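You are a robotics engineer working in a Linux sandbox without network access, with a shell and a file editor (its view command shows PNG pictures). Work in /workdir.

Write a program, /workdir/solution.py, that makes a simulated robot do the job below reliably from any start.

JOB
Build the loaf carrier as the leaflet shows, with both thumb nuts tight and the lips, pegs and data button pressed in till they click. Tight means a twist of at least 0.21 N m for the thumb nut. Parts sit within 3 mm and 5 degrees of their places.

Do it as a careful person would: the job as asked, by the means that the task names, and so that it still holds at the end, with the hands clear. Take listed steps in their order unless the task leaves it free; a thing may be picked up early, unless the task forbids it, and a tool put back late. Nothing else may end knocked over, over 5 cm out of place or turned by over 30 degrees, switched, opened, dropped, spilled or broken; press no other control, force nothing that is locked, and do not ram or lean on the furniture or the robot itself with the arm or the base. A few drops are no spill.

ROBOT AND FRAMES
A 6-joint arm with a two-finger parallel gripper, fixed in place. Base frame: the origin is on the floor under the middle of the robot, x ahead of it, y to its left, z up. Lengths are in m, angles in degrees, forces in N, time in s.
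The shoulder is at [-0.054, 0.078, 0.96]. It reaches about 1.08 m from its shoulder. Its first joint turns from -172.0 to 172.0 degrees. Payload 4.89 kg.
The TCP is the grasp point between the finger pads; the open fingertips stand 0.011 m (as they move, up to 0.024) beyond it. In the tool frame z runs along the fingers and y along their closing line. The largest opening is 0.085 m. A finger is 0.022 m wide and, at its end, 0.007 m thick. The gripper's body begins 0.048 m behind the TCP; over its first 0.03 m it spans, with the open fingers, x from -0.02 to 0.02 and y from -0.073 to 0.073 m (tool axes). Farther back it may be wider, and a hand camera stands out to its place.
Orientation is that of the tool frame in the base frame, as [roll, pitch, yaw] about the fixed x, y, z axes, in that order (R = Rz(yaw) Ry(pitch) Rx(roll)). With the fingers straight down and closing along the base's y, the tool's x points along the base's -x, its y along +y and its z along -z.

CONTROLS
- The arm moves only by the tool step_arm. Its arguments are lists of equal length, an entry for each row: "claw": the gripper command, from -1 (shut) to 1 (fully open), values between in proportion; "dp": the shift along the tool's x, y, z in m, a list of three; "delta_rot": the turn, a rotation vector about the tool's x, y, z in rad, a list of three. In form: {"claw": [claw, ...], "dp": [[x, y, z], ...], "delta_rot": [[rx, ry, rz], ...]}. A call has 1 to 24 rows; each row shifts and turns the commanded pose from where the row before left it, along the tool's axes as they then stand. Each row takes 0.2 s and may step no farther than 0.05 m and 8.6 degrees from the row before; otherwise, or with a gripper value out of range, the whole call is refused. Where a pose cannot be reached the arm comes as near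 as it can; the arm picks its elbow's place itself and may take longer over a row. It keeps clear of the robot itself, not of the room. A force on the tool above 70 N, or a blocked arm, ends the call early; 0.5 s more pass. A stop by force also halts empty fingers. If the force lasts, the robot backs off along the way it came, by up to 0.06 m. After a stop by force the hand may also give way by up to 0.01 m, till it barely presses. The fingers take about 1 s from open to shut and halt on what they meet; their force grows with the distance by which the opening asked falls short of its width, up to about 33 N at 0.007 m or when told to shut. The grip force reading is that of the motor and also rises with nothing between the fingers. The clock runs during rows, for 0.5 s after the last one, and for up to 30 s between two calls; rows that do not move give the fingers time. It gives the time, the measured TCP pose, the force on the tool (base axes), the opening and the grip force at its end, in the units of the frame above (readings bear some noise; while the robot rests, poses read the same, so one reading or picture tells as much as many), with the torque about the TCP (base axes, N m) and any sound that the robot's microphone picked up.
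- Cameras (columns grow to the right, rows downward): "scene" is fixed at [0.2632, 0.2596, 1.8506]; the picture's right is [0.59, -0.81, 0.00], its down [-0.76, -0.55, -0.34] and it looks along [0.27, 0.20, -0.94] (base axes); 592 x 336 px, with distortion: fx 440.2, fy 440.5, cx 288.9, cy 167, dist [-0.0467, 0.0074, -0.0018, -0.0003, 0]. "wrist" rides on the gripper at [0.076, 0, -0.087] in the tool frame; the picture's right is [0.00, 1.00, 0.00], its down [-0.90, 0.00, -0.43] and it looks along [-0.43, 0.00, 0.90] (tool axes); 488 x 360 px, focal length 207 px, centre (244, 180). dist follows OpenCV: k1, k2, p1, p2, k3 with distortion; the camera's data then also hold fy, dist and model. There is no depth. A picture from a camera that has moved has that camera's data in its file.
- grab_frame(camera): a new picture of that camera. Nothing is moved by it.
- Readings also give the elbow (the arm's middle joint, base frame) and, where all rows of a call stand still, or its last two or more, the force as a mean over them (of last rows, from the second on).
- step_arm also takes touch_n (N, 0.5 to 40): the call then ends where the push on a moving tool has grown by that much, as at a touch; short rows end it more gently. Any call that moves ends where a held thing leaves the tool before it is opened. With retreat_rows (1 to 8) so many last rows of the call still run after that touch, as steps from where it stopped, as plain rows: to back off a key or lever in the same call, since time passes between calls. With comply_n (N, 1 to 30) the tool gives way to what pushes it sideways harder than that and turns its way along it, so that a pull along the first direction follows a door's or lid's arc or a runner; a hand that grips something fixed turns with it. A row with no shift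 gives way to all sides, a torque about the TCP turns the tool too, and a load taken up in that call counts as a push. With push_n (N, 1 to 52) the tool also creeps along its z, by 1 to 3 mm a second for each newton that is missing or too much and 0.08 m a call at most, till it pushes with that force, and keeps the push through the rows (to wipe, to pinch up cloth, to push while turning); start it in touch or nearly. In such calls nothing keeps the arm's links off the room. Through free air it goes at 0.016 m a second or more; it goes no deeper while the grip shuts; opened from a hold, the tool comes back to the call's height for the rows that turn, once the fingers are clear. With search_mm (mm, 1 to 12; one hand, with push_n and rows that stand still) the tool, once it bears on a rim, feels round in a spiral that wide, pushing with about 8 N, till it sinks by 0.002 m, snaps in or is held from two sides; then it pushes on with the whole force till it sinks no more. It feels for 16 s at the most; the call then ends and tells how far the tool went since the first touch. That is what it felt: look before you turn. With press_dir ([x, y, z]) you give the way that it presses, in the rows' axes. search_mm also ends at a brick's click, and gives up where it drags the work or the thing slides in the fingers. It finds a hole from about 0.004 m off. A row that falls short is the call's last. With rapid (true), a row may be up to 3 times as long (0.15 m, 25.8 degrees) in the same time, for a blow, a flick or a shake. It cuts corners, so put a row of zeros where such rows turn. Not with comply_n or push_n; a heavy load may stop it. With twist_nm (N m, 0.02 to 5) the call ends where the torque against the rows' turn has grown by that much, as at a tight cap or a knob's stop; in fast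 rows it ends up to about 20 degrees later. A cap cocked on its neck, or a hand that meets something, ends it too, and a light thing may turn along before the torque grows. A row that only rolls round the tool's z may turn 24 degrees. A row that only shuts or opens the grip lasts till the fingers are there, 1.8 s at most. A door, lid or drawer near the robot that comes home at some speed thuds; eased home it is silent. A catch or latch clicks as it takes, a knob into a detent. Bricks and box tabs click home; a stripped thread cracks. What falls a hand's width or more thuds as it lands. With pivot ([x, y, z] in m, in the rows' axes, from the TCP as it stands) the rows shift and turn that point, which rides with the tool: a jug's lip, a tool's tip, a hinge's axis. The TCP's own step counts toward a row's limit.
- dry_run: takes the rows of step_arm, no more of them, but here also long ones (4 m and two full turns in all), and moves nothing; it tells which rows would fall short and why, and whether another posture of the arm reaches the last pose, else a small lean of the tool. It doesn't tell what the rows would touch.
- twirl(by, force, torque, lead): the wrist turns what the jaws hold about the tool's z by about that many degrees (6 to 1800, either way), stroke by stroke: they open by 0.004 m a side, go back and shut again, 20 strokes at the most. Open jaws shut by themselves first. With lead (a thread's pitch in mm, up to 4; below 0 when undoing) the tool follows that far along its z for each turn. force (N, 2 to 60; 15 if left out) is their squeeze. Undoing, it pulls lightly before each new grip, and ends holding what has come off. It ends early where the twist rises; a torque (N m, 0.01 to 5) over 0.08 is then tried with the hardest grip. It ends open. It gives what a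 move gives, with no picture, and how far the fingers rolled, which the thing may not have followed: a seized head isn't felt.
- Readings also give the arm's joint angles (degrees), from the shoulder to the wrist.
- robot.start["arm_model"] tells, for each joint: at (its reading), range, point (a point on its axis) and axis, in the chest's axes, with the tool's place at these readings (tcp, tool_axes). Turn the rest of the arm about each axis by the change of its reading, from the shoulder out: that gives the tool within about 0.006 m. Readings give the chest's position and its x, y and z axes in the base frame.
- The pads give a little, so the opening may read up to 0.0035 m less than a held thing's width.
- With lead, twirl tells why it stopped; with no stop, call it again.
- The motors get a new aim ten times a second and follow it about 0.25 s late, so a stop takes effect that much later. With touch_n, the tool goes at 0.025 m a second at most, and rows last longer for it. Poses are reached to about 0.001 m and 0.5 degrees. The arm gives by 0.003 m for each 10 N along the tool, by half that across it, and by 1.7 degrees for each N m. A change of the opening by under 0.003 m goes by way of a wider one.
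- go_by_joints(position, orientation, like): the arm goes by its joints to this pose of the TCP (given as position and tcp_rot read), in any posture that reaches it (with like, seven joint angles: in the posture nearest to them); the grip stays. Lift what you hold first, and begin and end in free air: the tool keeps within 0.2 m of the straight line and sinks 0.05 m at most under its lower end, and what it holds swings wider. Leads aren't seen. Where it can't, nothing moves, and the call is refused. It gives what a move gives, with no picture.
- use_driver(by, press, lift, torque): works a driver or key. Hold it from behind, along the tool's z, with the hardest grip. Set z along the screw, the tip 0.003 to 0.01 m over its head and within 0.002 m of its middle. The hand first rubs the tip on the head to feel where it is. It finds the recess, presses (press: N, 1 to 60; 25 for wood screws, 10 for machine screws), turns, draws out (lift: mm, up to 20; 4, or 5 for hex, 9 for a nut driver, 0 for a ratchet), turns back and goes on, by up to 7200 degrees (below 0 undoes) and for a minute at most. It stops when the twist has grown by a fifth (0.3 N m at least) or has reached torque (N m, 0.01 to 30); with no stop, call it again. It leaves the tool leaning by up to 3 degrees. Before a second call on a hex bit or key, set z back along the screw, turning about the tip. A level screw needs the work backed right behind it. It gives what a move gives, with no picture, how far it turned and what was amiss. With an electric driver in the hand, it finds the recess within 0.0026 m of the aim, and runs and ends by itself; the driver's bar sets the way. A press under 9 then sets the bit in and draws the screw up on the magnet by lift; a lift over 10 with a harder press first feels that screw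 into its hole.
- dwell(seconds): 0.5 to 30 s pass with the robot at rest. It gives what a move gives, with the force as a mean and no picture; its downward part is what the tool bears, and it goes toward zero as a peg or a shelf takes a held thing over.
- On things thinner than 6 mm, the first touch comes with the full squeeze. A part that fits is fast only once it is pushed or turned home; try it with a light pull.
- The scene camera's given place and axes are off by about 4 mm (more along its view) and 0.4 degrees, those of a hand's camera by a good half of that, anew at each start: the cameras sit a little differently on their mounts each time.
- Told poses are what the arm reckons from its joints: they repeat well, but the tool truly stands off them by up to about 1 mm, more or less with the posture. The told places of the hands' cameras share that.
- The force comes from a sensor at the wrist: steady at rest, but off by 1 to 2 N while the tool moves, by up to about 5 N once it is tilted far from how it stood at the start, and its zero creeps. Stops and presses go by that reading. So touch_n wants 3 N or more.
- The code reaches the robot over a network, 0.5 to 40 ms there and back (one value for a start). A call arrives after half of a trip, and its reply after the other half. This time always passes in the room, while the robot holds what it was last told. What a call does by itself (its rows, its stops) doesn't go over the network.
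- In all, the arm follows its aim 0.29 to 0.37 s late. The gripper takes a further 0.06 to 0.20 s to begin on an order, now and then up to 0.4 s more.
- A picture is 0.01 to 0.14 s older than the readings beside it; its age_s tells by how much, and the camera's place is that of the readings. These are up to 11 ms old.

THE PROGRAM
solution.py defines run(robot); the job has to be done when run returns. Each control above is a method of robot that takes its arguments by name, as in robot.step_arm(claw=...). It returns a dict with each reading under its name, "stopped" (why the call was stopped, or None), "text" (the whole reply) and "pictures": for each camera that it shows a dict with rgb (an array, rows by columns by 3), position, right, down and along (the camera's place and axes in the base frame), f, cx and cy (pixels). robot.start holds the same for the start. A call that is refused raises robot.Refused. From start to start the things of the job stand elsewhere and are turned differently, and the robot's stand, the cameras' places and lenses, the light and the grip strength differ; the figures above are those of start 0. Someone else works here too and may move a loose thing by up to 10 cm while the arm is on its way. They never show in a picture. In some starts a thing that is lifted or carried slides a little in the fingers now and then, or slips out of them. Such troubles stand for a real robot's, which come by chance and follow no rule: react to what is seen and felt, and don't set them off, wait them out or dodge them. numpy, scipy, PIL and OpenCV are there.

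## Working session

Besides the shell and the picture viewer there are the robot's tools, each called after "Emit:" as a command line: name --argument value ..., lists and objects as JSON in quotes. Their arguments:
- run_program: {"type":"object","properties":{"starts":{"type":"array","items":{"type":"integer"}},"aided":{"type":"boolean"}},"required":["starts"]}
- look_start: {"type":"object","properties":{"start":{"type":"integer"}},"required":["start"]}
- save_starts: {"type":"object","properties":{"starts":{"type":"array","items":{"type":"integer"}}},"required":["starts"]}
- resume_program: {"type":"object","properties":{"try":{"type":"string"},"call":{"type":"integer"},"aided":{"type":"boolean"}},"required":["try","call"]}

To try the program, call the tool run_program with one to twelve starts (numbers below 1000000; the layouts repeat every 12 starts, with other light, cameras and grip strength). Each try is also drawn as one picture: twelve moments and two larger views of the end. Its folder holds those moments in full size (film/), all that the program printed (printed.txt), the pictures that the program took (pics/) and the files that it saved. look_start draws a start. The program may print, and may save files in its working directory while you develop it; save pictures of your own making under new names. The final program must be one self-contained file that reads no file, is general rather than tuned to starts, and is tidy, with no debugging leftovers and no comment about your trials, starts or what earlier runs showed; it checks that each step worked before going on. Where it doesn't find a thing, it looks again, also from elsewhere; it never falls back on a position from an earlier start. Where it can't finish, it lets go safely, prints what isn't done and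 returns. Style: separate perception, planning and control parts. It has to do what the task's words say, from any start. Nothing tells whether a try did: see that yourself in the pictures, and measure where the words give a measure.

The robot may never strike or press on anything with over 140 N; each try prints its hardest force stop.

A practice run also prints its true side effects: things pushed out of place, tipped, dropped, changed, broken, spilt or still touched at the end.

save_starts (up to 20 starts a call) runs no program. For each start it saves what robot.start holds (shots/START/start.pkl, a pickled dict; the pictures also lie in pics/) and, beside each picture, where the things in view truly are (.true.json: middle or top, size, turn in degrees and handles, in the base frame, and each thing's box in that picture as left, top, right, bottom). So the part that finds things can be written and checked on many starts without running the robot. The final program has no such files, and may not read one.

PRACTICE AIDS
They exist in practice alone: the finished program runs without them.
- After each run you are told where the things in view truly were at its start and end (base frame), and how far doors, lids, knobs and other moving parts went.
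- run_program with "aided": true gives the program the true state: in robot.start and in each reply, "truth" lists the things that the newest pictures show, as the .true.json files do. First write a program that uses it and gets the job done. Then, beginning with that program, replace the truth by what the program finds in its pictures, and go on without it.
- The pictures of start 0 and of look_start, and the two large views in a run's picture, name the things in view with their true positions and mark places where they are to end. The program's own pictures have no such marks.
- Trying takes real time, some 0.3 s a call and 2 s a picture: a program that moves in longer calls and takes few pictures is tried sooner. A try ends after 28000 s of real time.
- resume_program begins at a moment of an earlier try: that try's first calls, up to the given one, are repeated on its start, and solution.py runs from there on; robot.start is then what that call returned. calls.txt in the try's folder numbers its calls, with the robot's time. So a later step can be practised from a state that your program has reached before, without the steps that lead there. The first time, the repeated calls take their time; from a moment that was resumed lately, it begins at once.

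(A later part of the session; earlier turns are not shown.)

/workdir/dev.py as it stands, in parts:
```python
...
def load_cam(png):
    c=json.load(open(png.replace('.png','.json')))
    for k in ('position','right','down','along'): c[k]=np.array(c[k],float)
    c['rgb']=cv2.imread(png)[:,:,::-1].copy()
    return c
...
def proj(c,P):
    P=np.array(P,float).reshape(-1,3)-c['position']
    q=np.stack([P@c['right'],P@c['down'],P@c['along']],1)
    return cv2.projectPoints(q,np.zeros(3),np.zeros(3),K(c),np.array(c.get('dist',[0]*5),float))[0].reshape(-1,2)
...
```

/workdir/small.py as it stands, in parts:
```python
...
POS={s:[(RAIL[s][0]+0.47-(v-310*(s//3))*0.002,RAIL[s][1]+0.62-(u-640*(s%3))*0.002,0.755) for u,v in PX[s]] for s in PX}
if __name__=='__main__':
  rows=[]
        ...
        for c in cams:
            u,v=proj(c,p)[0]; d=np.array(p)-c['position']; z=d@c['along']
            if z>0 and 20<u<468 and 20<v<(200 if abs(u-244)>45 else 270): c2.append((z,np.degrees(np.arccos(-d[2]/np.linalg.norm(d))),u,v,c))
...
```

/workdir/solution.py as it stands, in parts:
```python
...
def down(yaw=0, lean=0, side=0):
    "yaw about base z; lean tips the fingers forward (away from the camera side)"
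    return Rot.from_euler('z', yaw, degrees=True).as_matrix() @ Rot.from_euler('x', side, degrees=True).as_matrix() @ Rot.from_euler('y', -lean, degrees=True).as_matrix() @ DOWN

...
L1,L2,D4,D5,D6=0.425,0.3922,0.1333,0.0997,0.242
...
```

View /workdir/v/a.png

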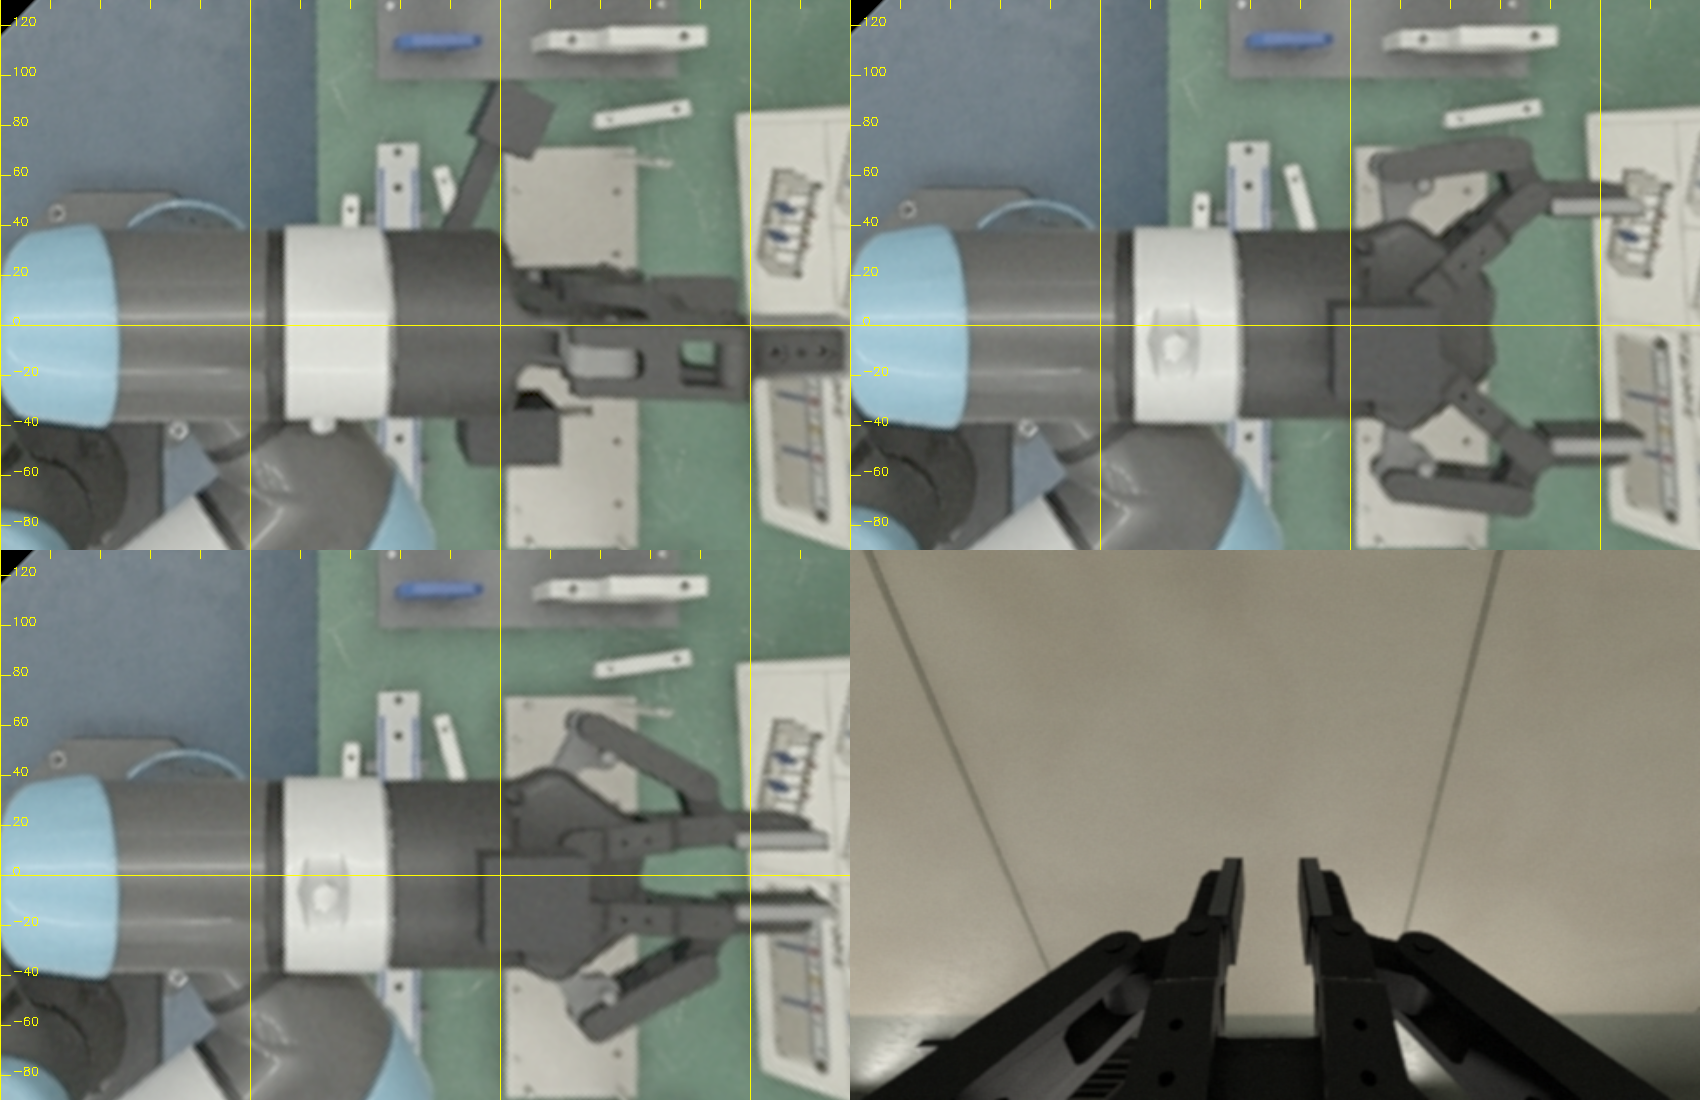

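View /workdir/v/b.png

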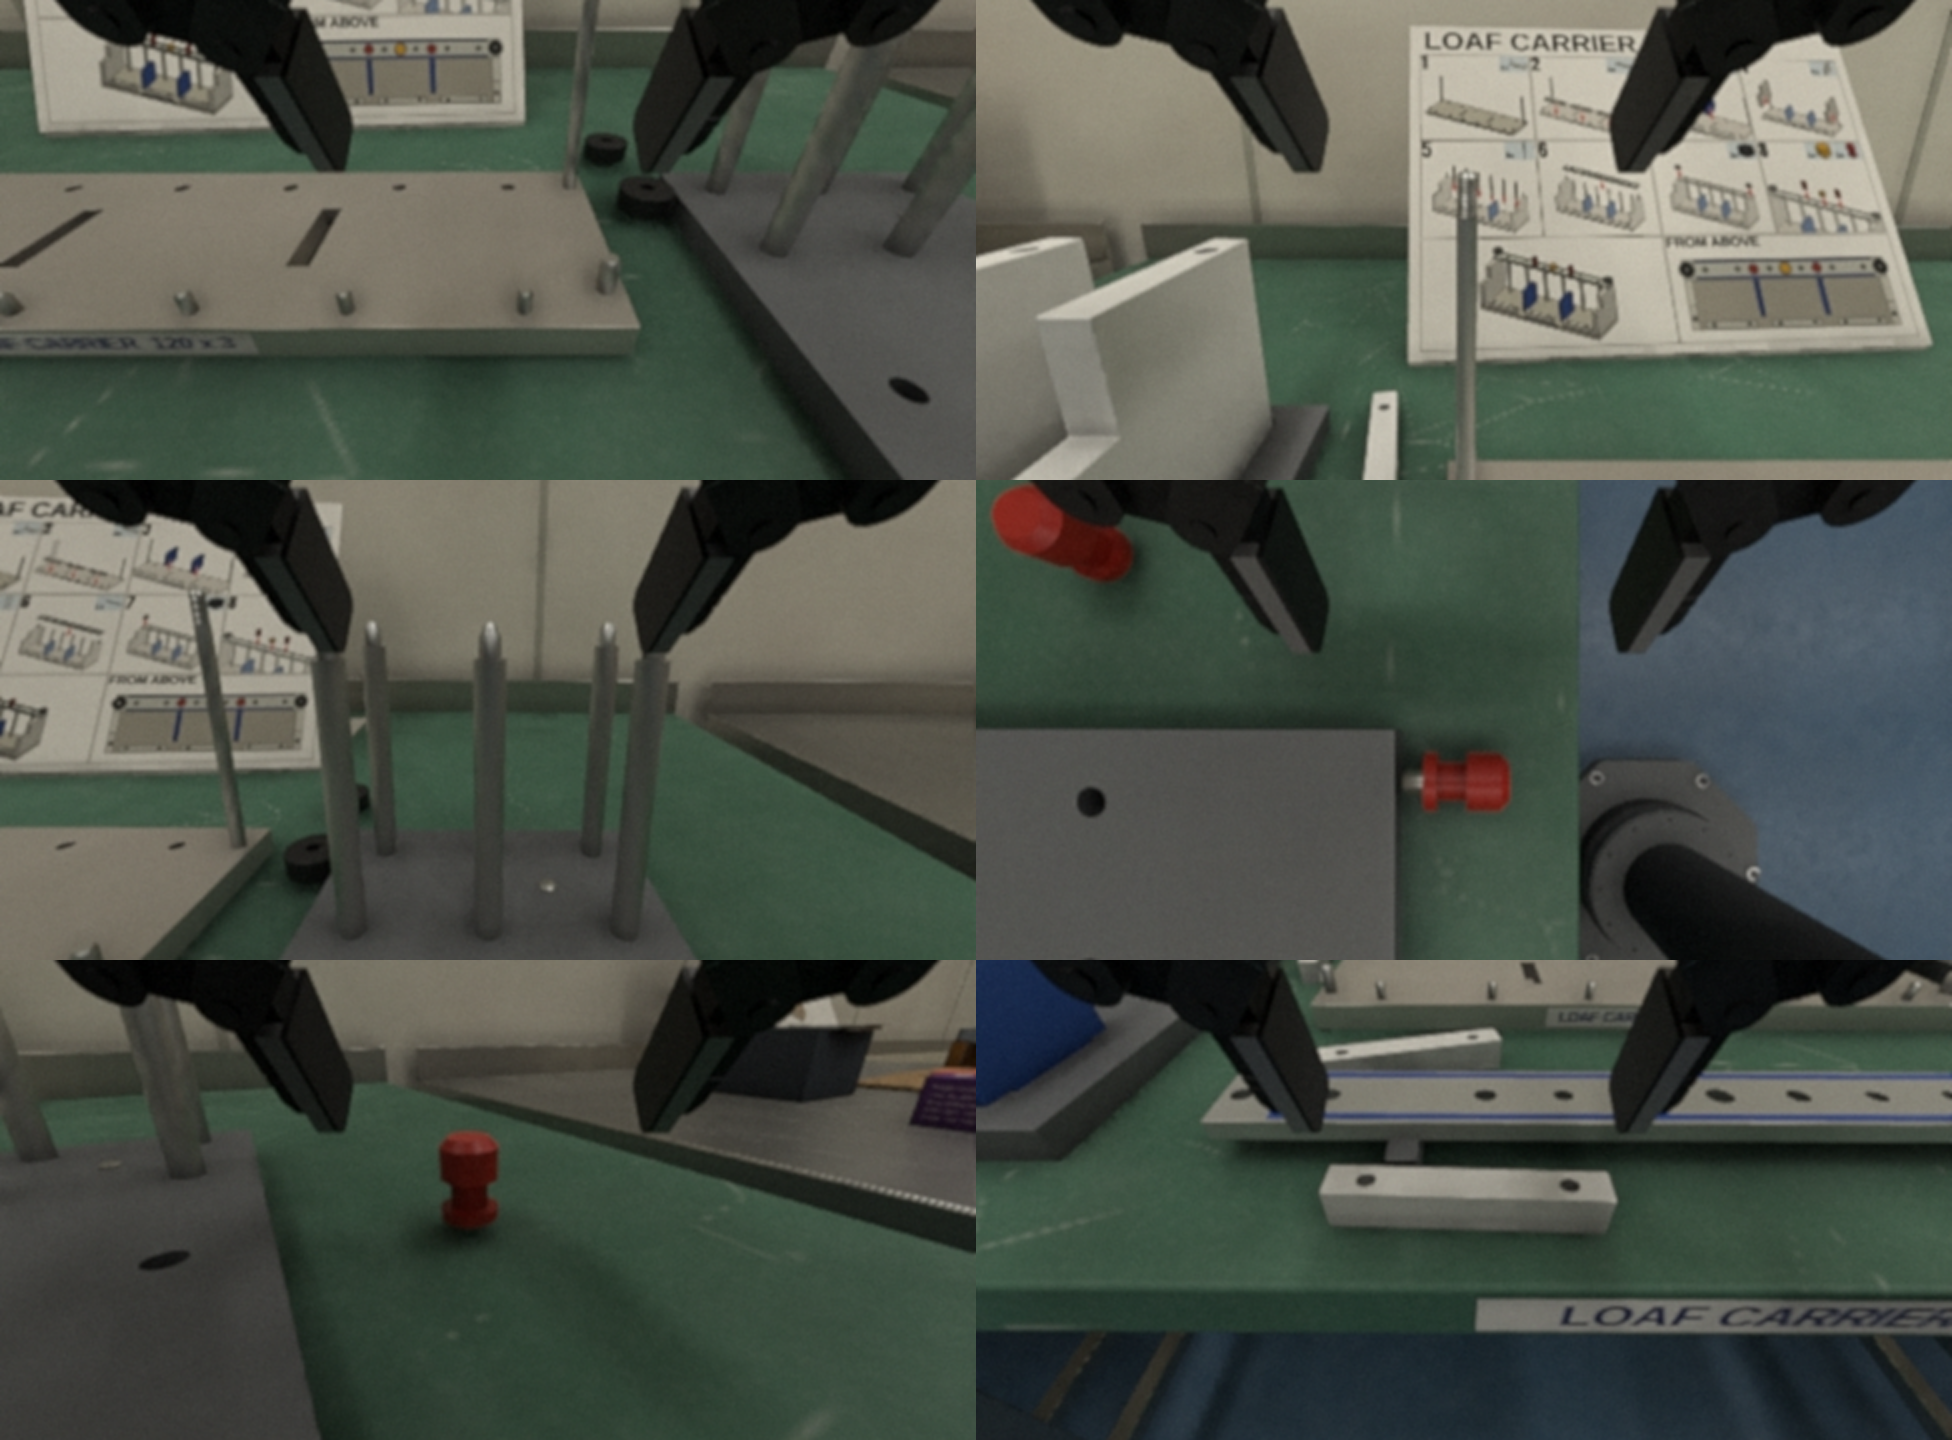

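```bash
mkdir -p /workdir/src && cd /workdir
cat > src/10_geometry.py <<'EOF'
# ======================================================================
# Geometry: frames and solids
# ======================================================================

X, Y, Z = np.eye(3)


def unit(v):
    v = np.asarray(v, float)
    return v / np.maximum(np.linalg.norm(v, axis=-1, keepdims=True), 1e-12)


def turn(axis, degrees):
    return Rotation.from_rotvec(unit(axis) * np.radians(degrees)).as_matrix()


def pose(p=(0, 0, 0), R=None):
    T = np.eye(4)
    T[:3, 3] = p
    if R is not None:
        T[:3, :3] = R
    return T


def inverse(T):
    return pose(-T[:3, :3].T @ T[:3, 3], T[:3, :3].T)


def apply(T, points):
    return np.asarray(points, float) @ T[:3, :3].T + T[:3, 3]


def shifted(T, by):
    return pose(T[:3, 3] + by, T[:3, :3])


def turned(T, axis, degrees, about=None):
    """T turned about an axis through a point (its own origin by default)."""
    about = T[:3, 3] if about is None else np.asarray(about, float)
    R = turn(axis, degrees)
    return pose(about + R @ (T[:3, 3] - about), R @ T[:3, :3])


def angle_between(a, b):
    return float(np.degrees(np.arccos(np.clip(unit(a) @ unit(b), -1, 1))))


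def rotation_between(a, b):
    """The smallest rotation that takes direction a to direction b."""
    axis = np.cross(unit(a), unit(b))
    if np.linalg.norm(axis) < 1e-9:
        axis = np.cross(a, X if abs(unit(a)[0]) < 0.9 else Y)
    return turn(axis, angle_between(a, b))


def gap(A, B):
    """Distance (m) and angle (degrees) between two poses."""
    angle = Rotation.from_matrix(A[:3, :3].T @ B[:3, :3]).magnitude()
    return float(np.linalg.norm(A[:3, 3] - B[:3, 3])), float(np.degrees(angle))


def blend(A, B, s):
    spin = Rotation.from_matrix(A[:3, :3].T @ B[:3, :3]).as_rotvec()
    return pose(A[:3, 3] + s * (B[:3, 3] - A[:3, 3]),
                A[:3, :3] @ Rotation.from_rotvec(s * spin).as_matrix())


def heading(v):
    return float(np.degrees(np.arctan2(v[1], v[0])))


def wrap(degrees, period=360.0):
    return (degrees + period / 2) % period - period / 2


class Solids:
    """A set of boxes and upright cylinders, each in a frame of its own."""

    def __init__(self, frames=(), halves=(), rounds=()):
        self.frames = np.array(frames, float).reshape(-1, 4, 4)
        self.halves = np.array(halves, float).reshape(-1, 3)
        self.rounds = np.array(rounds, bool).reshape(-1)

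    def __len__(self):
        return len(self.rounds)

    @staticmethod
    def join(sets):
        sets = list(sets) or [Solids()]
        return Solids(np.concatenate([s.frames for s in sets]),
                      np.concatenate([s.halves for s in sets]),
                      np.concatenate([s.rounds for s in sets]))

    def moved(self, T):
        return Solids(T @ self.frames, self.halves, self.rounds)

    def grown(self, by):
        return Solids(self.frames, np.maximum(self.halves + by, 1e-5), self.rounds)

    def subset(self, keep):
        return Solids(self.frames[keep], self.halves[keep], self.rounds[keep])

    def near(self, point, radius):
        return self.subset(self.distances([point])[:, 0] < radius)

    def _local(self, points):
        offsets = np.asarray(points, float)[None] - self.frames[:, None, :3, 3]
        return offsets @ self.frames[:, :3, :3]

    def distances(self, points):
        """Signed distance from each solid (rows) to each point (columns)."""
        q = np.abs(self._local(points))
        d = q - self.halves[:, None]
        r = self.rounds
        d[r, :, 0] = np.hypot(q[r, :, 0], q[r, :, 1]) - self.halves[r, None, 0]
        d[r, :, 1] = -1.0
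        outside = np.maximum(d, 0)
        return np.sqrt(np.einsum('spk,spk->sp', outside, outside)) + np.minimum(d.max(axis=2), 0)

    def distance(self, points):
        if not len(self):
            return np.full(len(points), 1.0)
        return self.distances(points).min(axis=0)

    def hide(self, eye, points):
        """Tells for each point whether a solid lies between it and the eye."""
        if not len(self) or not len(points):
            return np.zeros(len(points), bool)
        o = self._local([eye])
        d = self._local(points) - o
        d[np.abs(d) < 1e-12] = 1e-12
        h = self.halves[:, None]
        a, b = (-h - o) / d, (h - o) / d
        enter, leave = np.minimum(a, b), np.maximum(a, b)
        r = self.rounds
        qa = (d[r, :, :2] ** 2).sum(axis=2)
        qb = (d[r, :, :2] * o[r, :, :2]).sum(axis=2)
        qc = (o[r, :, :2] ** 2).sum(axis=2) - h[r, :, 0] ** 2
        disc = qb ** 2 - qa * qc
        root = np.sqrt(np.maximum(disc, 0))
        enter[r, :, 0] = np.where(disc > 0, (-qb - root) / qa, 2.0)
        leave[r, :, 0] = (-qb + root) / qa
        enter, leave = enter.max(axis=2), leave.min(axis=2)
        return ((enter < leave) & (enter < 1) & (leave > 0)).any(axis=0)

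    def skin(self, spacing):
        """Points spread over the surfaces."""
        out = []
        for T, h, is_round in zip(self.frames, self.halves, self.rounds):
            ticks = [np.linspace(-e, e, int(np.ceil(2 * e / spacing)) + 1) for e in h]
            grid = np.stack(np.meshgrid(*ticks, indexing='ij'), -1).reshape(-1, 3)
            grid = grid[(np.abs(np.abs(grid) - h) < 1e-9).any(axis=1)]
            if is_round:
                reach = np.abs(grid[:, :2]).max(axis=1, keepdims=True)
                grid[:, :2] = unit(grid[:, :2]) * reach
            out.append(apply(T, grid))
        return np.concatenate(out)


class Shape:
    """A rigid part: solids for contact and occlusion, edges for fitting it to pictures."""

    SPACING = 0.003

    def __init__(self):
        self.solids = Solids()
        self.points = np.zeros((0, 3))
        self.tangents = np.zeros((0, 3))
        self.inward = np.zeros((0, 3))      # on a hole's rim: the way into the hole
        self.tubes = []

    def _edges(self, points, tangents, inward=0.0):
        self.points = np.vstack([self.points, points])
        self.tangents = np.vstack([self.tangents, np.broadcast_to(tangents, points.shape)])
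        self.inward = np.vstack([self.inward, np.broadcast_to(inward, points.shape)])
        return self

    def solid(self, T, half, is_round=False):
        self.solids = Solids.join([self.solids, Solids([T], [half], [is_round])])
        return self

    def block(self, low, high):
        low, high = np.array(low, float), np.array(high, float)
        return self.solid(pose((low + high) / 2), np.abs(high - low) / 2)

    def line(self, a, b, spacing=None):
        a, b = np.array(a, float), np.array(b, float)
        n = max(2, int(round(np.linalg.norm(b - a) / (spacing or self.SPACING))))
        s = (np.arange(n) + 1.0) / (n + 1)
        return self._edges(a + s[:, None] * (b - a), unit(b - a))

    def loop(self, corners, spacing=None):
        for a, b in zip(corners, np.roll(corners, -1, axis=0)):
            self.line(a, b, spacing)
        return self

    def prism(self, corners, depth, spacing=None):
        corners = np.array(corners, float)
        self.loop(corners, spacing).loop(corners + depth, spacing)
        for c in corners:
            self.line(c, c + depth, spacing)
        return self

    def box(self, low, high, spacing=None):
        (a, b, c), (d, e, f) = low, high
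        self.prism([(a, b, c), (d, b, c), (d, e, c), (a, e, c)], (0, 0, f - c), spacing)
        return self.block(low, high)

    def circle(self, x, y, z, r, hole=False):
        n = int(np.clip(2 * np.pi * r / 0.002, 14, 40))
        a = (np.arange(n) + 0.5) * 2 * np.pi / n
        out = np.stack([np.cos(a), np.sin(a), 0 * a], 1)
        return self._edges((x, y, z) + r * out, np.cross(Z, out), -out if hole else 0.0)

    def hole(self, x, y, z, r):
        return self.circle(x, y, z, r, hole=True)

    def cylinder(self, x, y, z0, z1, r, rims=(True, True)):
        for z, shown in zip((z0, z1), rims):
            if shown:
                self.circle(x, y, z, r)
        self.tubes.append((x, y, z0, z1, r))
        return self.solid(pose((x, y, (z0 + z1) / 2)), (r, r, (z1 - z0) / 2), True)

    def outline(self, eye):
        """Edge points, tangents and hole directions as seen from an eye in the part's frame."""
        points, tangents, inward = [self.points], [self.tangents], [self.inward]
        for x, y, z0, z1, r in self.tubes:
            away = eye[:2] - (x, y)
            far = np.linalg.norm(away)
            if far < 1.5 * r:
                continue
            n = max(2, int(round((z1 - z0) / self.SPACING)))
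            heights = z0 + (z1 - z0) * (np.arange(n) + 1.0) / (n + 1)
            for side in (-1, 1):
                a = np.arctan2(away[1], away[0]) + side * np.arccos(r / far)
                points.append(np.stack([np.full(n, x + r * np.cos(a)),
                                        np.full(n, y + r * np.sin(a)), heights], 1))
                tangents.append(np.tile(Z, (n, 1)))
                inward.append(np.zeros((n, 3)))
        return np.vstack(points), np.vstack(tangents), np.vstack(inward)


EOF
cat > src/00_head.py <<'EOF'
"""Builds the loaf carrier."""

import itertools
from functools import lru_cache

import cv2
import numpy as np
from scipy import ndimage
from scipy.spatial import cKDTree
from scipy.spatial.transform import Rotation

EOF
cat > ba.py <<'EOF'
# bundle adjustment on dark holes: hand-eye error + free hole places
from dev import *
import glob,sys
from scipy.optimize import least_squares
from scipy.spatial.transform import Rotation as Rot
def corr(c,x):
    c=dict(c); R=np.stack([c['right'],c['down'],c['along']],1); u,_,vt=np.linalg.svd(R); R=u@vt
    c['position']=c['position']+R@x[:3]; R=R@Rot.from_rotvec(x[3:6]).as_matrix()
    c['right'],c['down'],c['along']=R.T; return c
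def patch(c,p,half=0.009,res=0.0002,ax=((1,0,0),(0,1,0))):
    t=np.arange(-half,half+1e-9,res);A,B=np.meshgrid(t,t,indexing='ij')
    P=np.array(p)+A[...,None]*np.array(ax[0])+B[...,None]*np.array(ax[1])
    uv=proj(c,P.reshape(-1,3)).reshape(A.shape+(2,)).astype(np.float32)
    return cv2.remap(c['rgb'],uv[...,0],uv[...,1],cv2.INTER_CUBIC).astype(float),A,B,uv
def centroid(c,p):
    p=np.array(p,float)
    d=p-c['position']
    if d@c['along']<0.05 or np.linalg.norm(d)>0.36 or -d[2]/np.linalg.norm(d)<0.6: return None
    u,v=proj(c,p)[0]
    if not(12<u<476 and 12<v<200): return None
    for it in range(3):
        im,A,B,uv=patch(c,p,0.008 if it==0 else 0.0075); g=im.mean(2); r=np.hypot(A,B)
        ring=g[(r>0.0066)&(r<0.0075)]; bg=np.median(ring)
        w=np.clip(1-g/bg-0.15,0,0.45)*(r<0.0075)
        if w.max()<0.4: return None
        p=p+[(w*A).sum()/w.sum(),(w*B).sum()/w.sum(),0]
    if ring.std()/bg>0.08: return None
    return proj(c,p)[0]
def run(files,pts,verbose=True):
    cams=[load_cam(f) for f in files]; x=np.zeros(6); pts=np.array(pts,float)
    for it in range(3):
        obs=[(i,j,m) for i,c in enumerate(cams) for j,p in enumerate(pts) for m in [centroid(corr(c,x),p)] if m is not None]
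        I=np.array([o[0] for o in obs]);J=np.array([o[1] for o in obs]);M=np.array([o[2] for o in obs]);p0=pts.copy()
        def res(v):
            P=v[6:].reshape(-1,3); out=np.zeros_like(M)
            for i in set(I): out[I==i]=proj(corr(cams[i],v[:6]),P[J[I==i]])-M[I==i]
            return np.r_[out.ravel(),(P-p0).ravel()*10]
        s=least_squares(res,np.r_[x,pts.ravel()],loss='soft_l1',f_scale=0.3,x_scale=0.001); x=s.x[:6];pts=s.x[6:].reshape(-1,3)
    r=s.fun[:2*len(obs)].reshape(-1,2)
    if verbose:
        print(len(obs),'rms',np.sqrt((r**2).mean()).round(2),'cam mm',(x[:3]*1000).round(2),'deg',np.degrees(x[3:]).round(2))
        print([(i,r[I==i].mean(0).round(1).tolist()) for i in sorted(set(I.tolist()))])
    return x,pts
if __name__=='__main__':
    files=sorted(glob.glob('runs/006_start9/pics/*wrist.png'))[1:-1]+sorted(glob.glob('runs/005_start9/pics/*wrist.png'))[1:]
    pts=[(0.405,0.125+y,0.76) for y in (-.196,-.16,-.096,-.064,-.032,0,.032,.064,.096,.16,.196)]+[(0.627,0.12+y,0.752) for y in (-.16,-.096,-.032,.032,.096,.16)]
    x,P=run(files,pts); print((P*1000).round(1)); np.save('x9.npy',x)
EOF
python3 ba.py
```

```text
68 rms 0.29 cam mm [ 1.46 -0.8  -2.19] deg [-0.14  0.28 -0.15]
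[(3, [-0.2, 0.2]), (4, [-0.1, -0.1]), (5, [0.3, 0.0]), (6, [0.1, 0.1]), (9, [-0.3, -0.0]), (10, [0.0, -0.2]), (11, [0.1, 0.1]), (15, [-0.1, -0.0]), (16, [-0.0, 0.0]), (24, [1.0, 0.1]), (25, [-0.1, -0.2]), (26, [-0.4, -0.0]), (27, [-0.2, 0.3]), (30, [0.8, 0.3]), (31, [0.4, 0.1]), (32, [0.2, 0.1])]
[[405.2 -70.3 759.2]
 [405.2 -34.2 759.2]
 [405.2  29.8 759.3]
 [405.2  61.8 759.5]
 [405.1  93.8 759.4]
 [405.1 125.7 759.3]
 [405.1 157.7 759.2]
 [405.  189.7 759.2]
 [404.6 221.5 759.2]
 [404.8 286.  758.4]
 [404.8 322.2 758.5]
 [627.7 -40.8 754.7]
 [627.7  24.  755.5]
 [627.5  87.9 755.3]
 [627.2 151.9 755. ]
 [627.1 215.9 755.8]
 [626.7 280.3 756.1]]
```

```bash
cd /workdir && cat > rect.py <<'EOF'
from ba import *
def rect(c,o,ax,ay,xr,yr,res,step=0.005,gam=0.7,grid=True):
    o=np.array(o,float);xs=np.arange(xr[0],xr[1],res);ys=np.arange(yr[1],yr[0],-res);A,B=np.meshgrid(xs,ys)
    uv=proj(c,(o+A[...,None]*np.array(ax)+B[...,None]*np.array(ay)).reshape(-1,3)).reshape(A.shape+(2,)).astype(np.float32)
    im=cv2.remap(c['rgb'][:,:,::-1].copy(),uv[...,0],uv[...,1],cv2.INTER_CUBIC).astype(float); im=(255*np.clip(im/np.percentile(im,99.5),0,1)**gam).astype(np.uint8)
    ov=im.copy()
    for k in range(int(np.ceil(xr[0]/step)),int(xr[1]/step)+1):
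        u=int(round((k*step-xr[0])/res)); cv2.line(ov,(u,0),(u,len(ys)),(0,255,255),1); 
        if k%2==0: cv2.putText(im,'%g'%round(k*step*1000,1),(u-8,10),0,0.38,(255,255,0));cv2.putText(ov,'%g'%round(k*step*1000,1),(u-8,10),0,0.38,(255,255,0))
    for k in range(int(np.ceil(yr[0]/step)),int(yr[1]/step)+1):
        v=int(round((yr[1]-k*step)/res)); cv2.line(ov,(0,v),(len(xs),v),(0,255,255),1)
        if k%2==0: cv2.putText(im,'%g'%round(k*step*1000,1),(0,v+3),0,0.38,(255,255,0));cv2.putText(ov,'%g'%round(k*step*1000,1),(0,v+3),0,0.38,(255,255,0))
    return cv2.addWeighted(im,0.75,ov,0.25,0)
def pack(ims,W=1900):
    rows=[];cur=[];w=0
    for im in ims+[None]:
        if im is None or w+im.shape[1]>W:
            h=max(i.shape[0] for i in cur); r=np.zeros((h+4,W,3),np.uint8);x=0
            for i in cur: r[:i.shape[0],x:x+i.shape[1]]=i;x+=i.shape[1]+4
            rows.append(r);cur=[];w=0
        if im is not None: cur.append(im);w+=im.shape[1]+4
    return np.vstack(rows)
if __name__=='__main__':
    x=np.load('x9.npy'); C=lambda i:corr(load_cam('runs/006_start9/pics/%03d_wrist.png'%i),x)
    F=np.array([0.5812,0.1199,0.7555]);Yn=(0,-1,0);Xp=(1,0,0);Zp=(0,0,1)
    ims=[rect(C(35),F,Yn,Xp,(-0.215,-0.015),(-0.075,0.075),0.0002),
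     rect(C(65),F+[-0.057,0,0],Yn,Zp,(0.08,0.175),(-0.005,0.02),0.00011),
     rect(C(74),F+[0.0455,0.196,0],Yn,Zp,(-0.012,0.012),(0.11,0.15),0.0001,0.002),
     rect(C(89),[0.565,-0.22,0.756],Yn,Zp,(-0.012,0.012),(0.10,0.14),0.0001,0.002),
     rect(C(95),[0.367,-0.287,0.75],(-1,0,0),Yn,(-0.025,0.025),(-0.015,0.015),0.0001,0.002),
     rect(C(100),[0.493,-0.363,0.74],(-0.5,-0.866,0),Zp,(-0.015,0.015),(-0.004,0.044),0.00012,0.002),
     rect(C(65),F+[-0.042,0,0],Yn,Zp,(0.18,0.21),(-0.005,0.025),0.0001,0.002),
     rect(C(119),[0.44,0.425,0.756],Xp,Zp,(-0.05,0.05),(-0.01,0.085),0.0002),
     rect(C(123),[0.61,0.422,0.744],Xp,Zp,(-0.075,0.075),(0,0.125),0.00026),
     rect(C(128),[0.61,0.43,0.86],Xp,(0,1,0),(-0.075,0.075),(-0.015,0.015),0.0002),
    ]
    cv2.imwrite('v/a.png',pack(ims))
EOF
python3 rect.py
```

```text
(no output)
```

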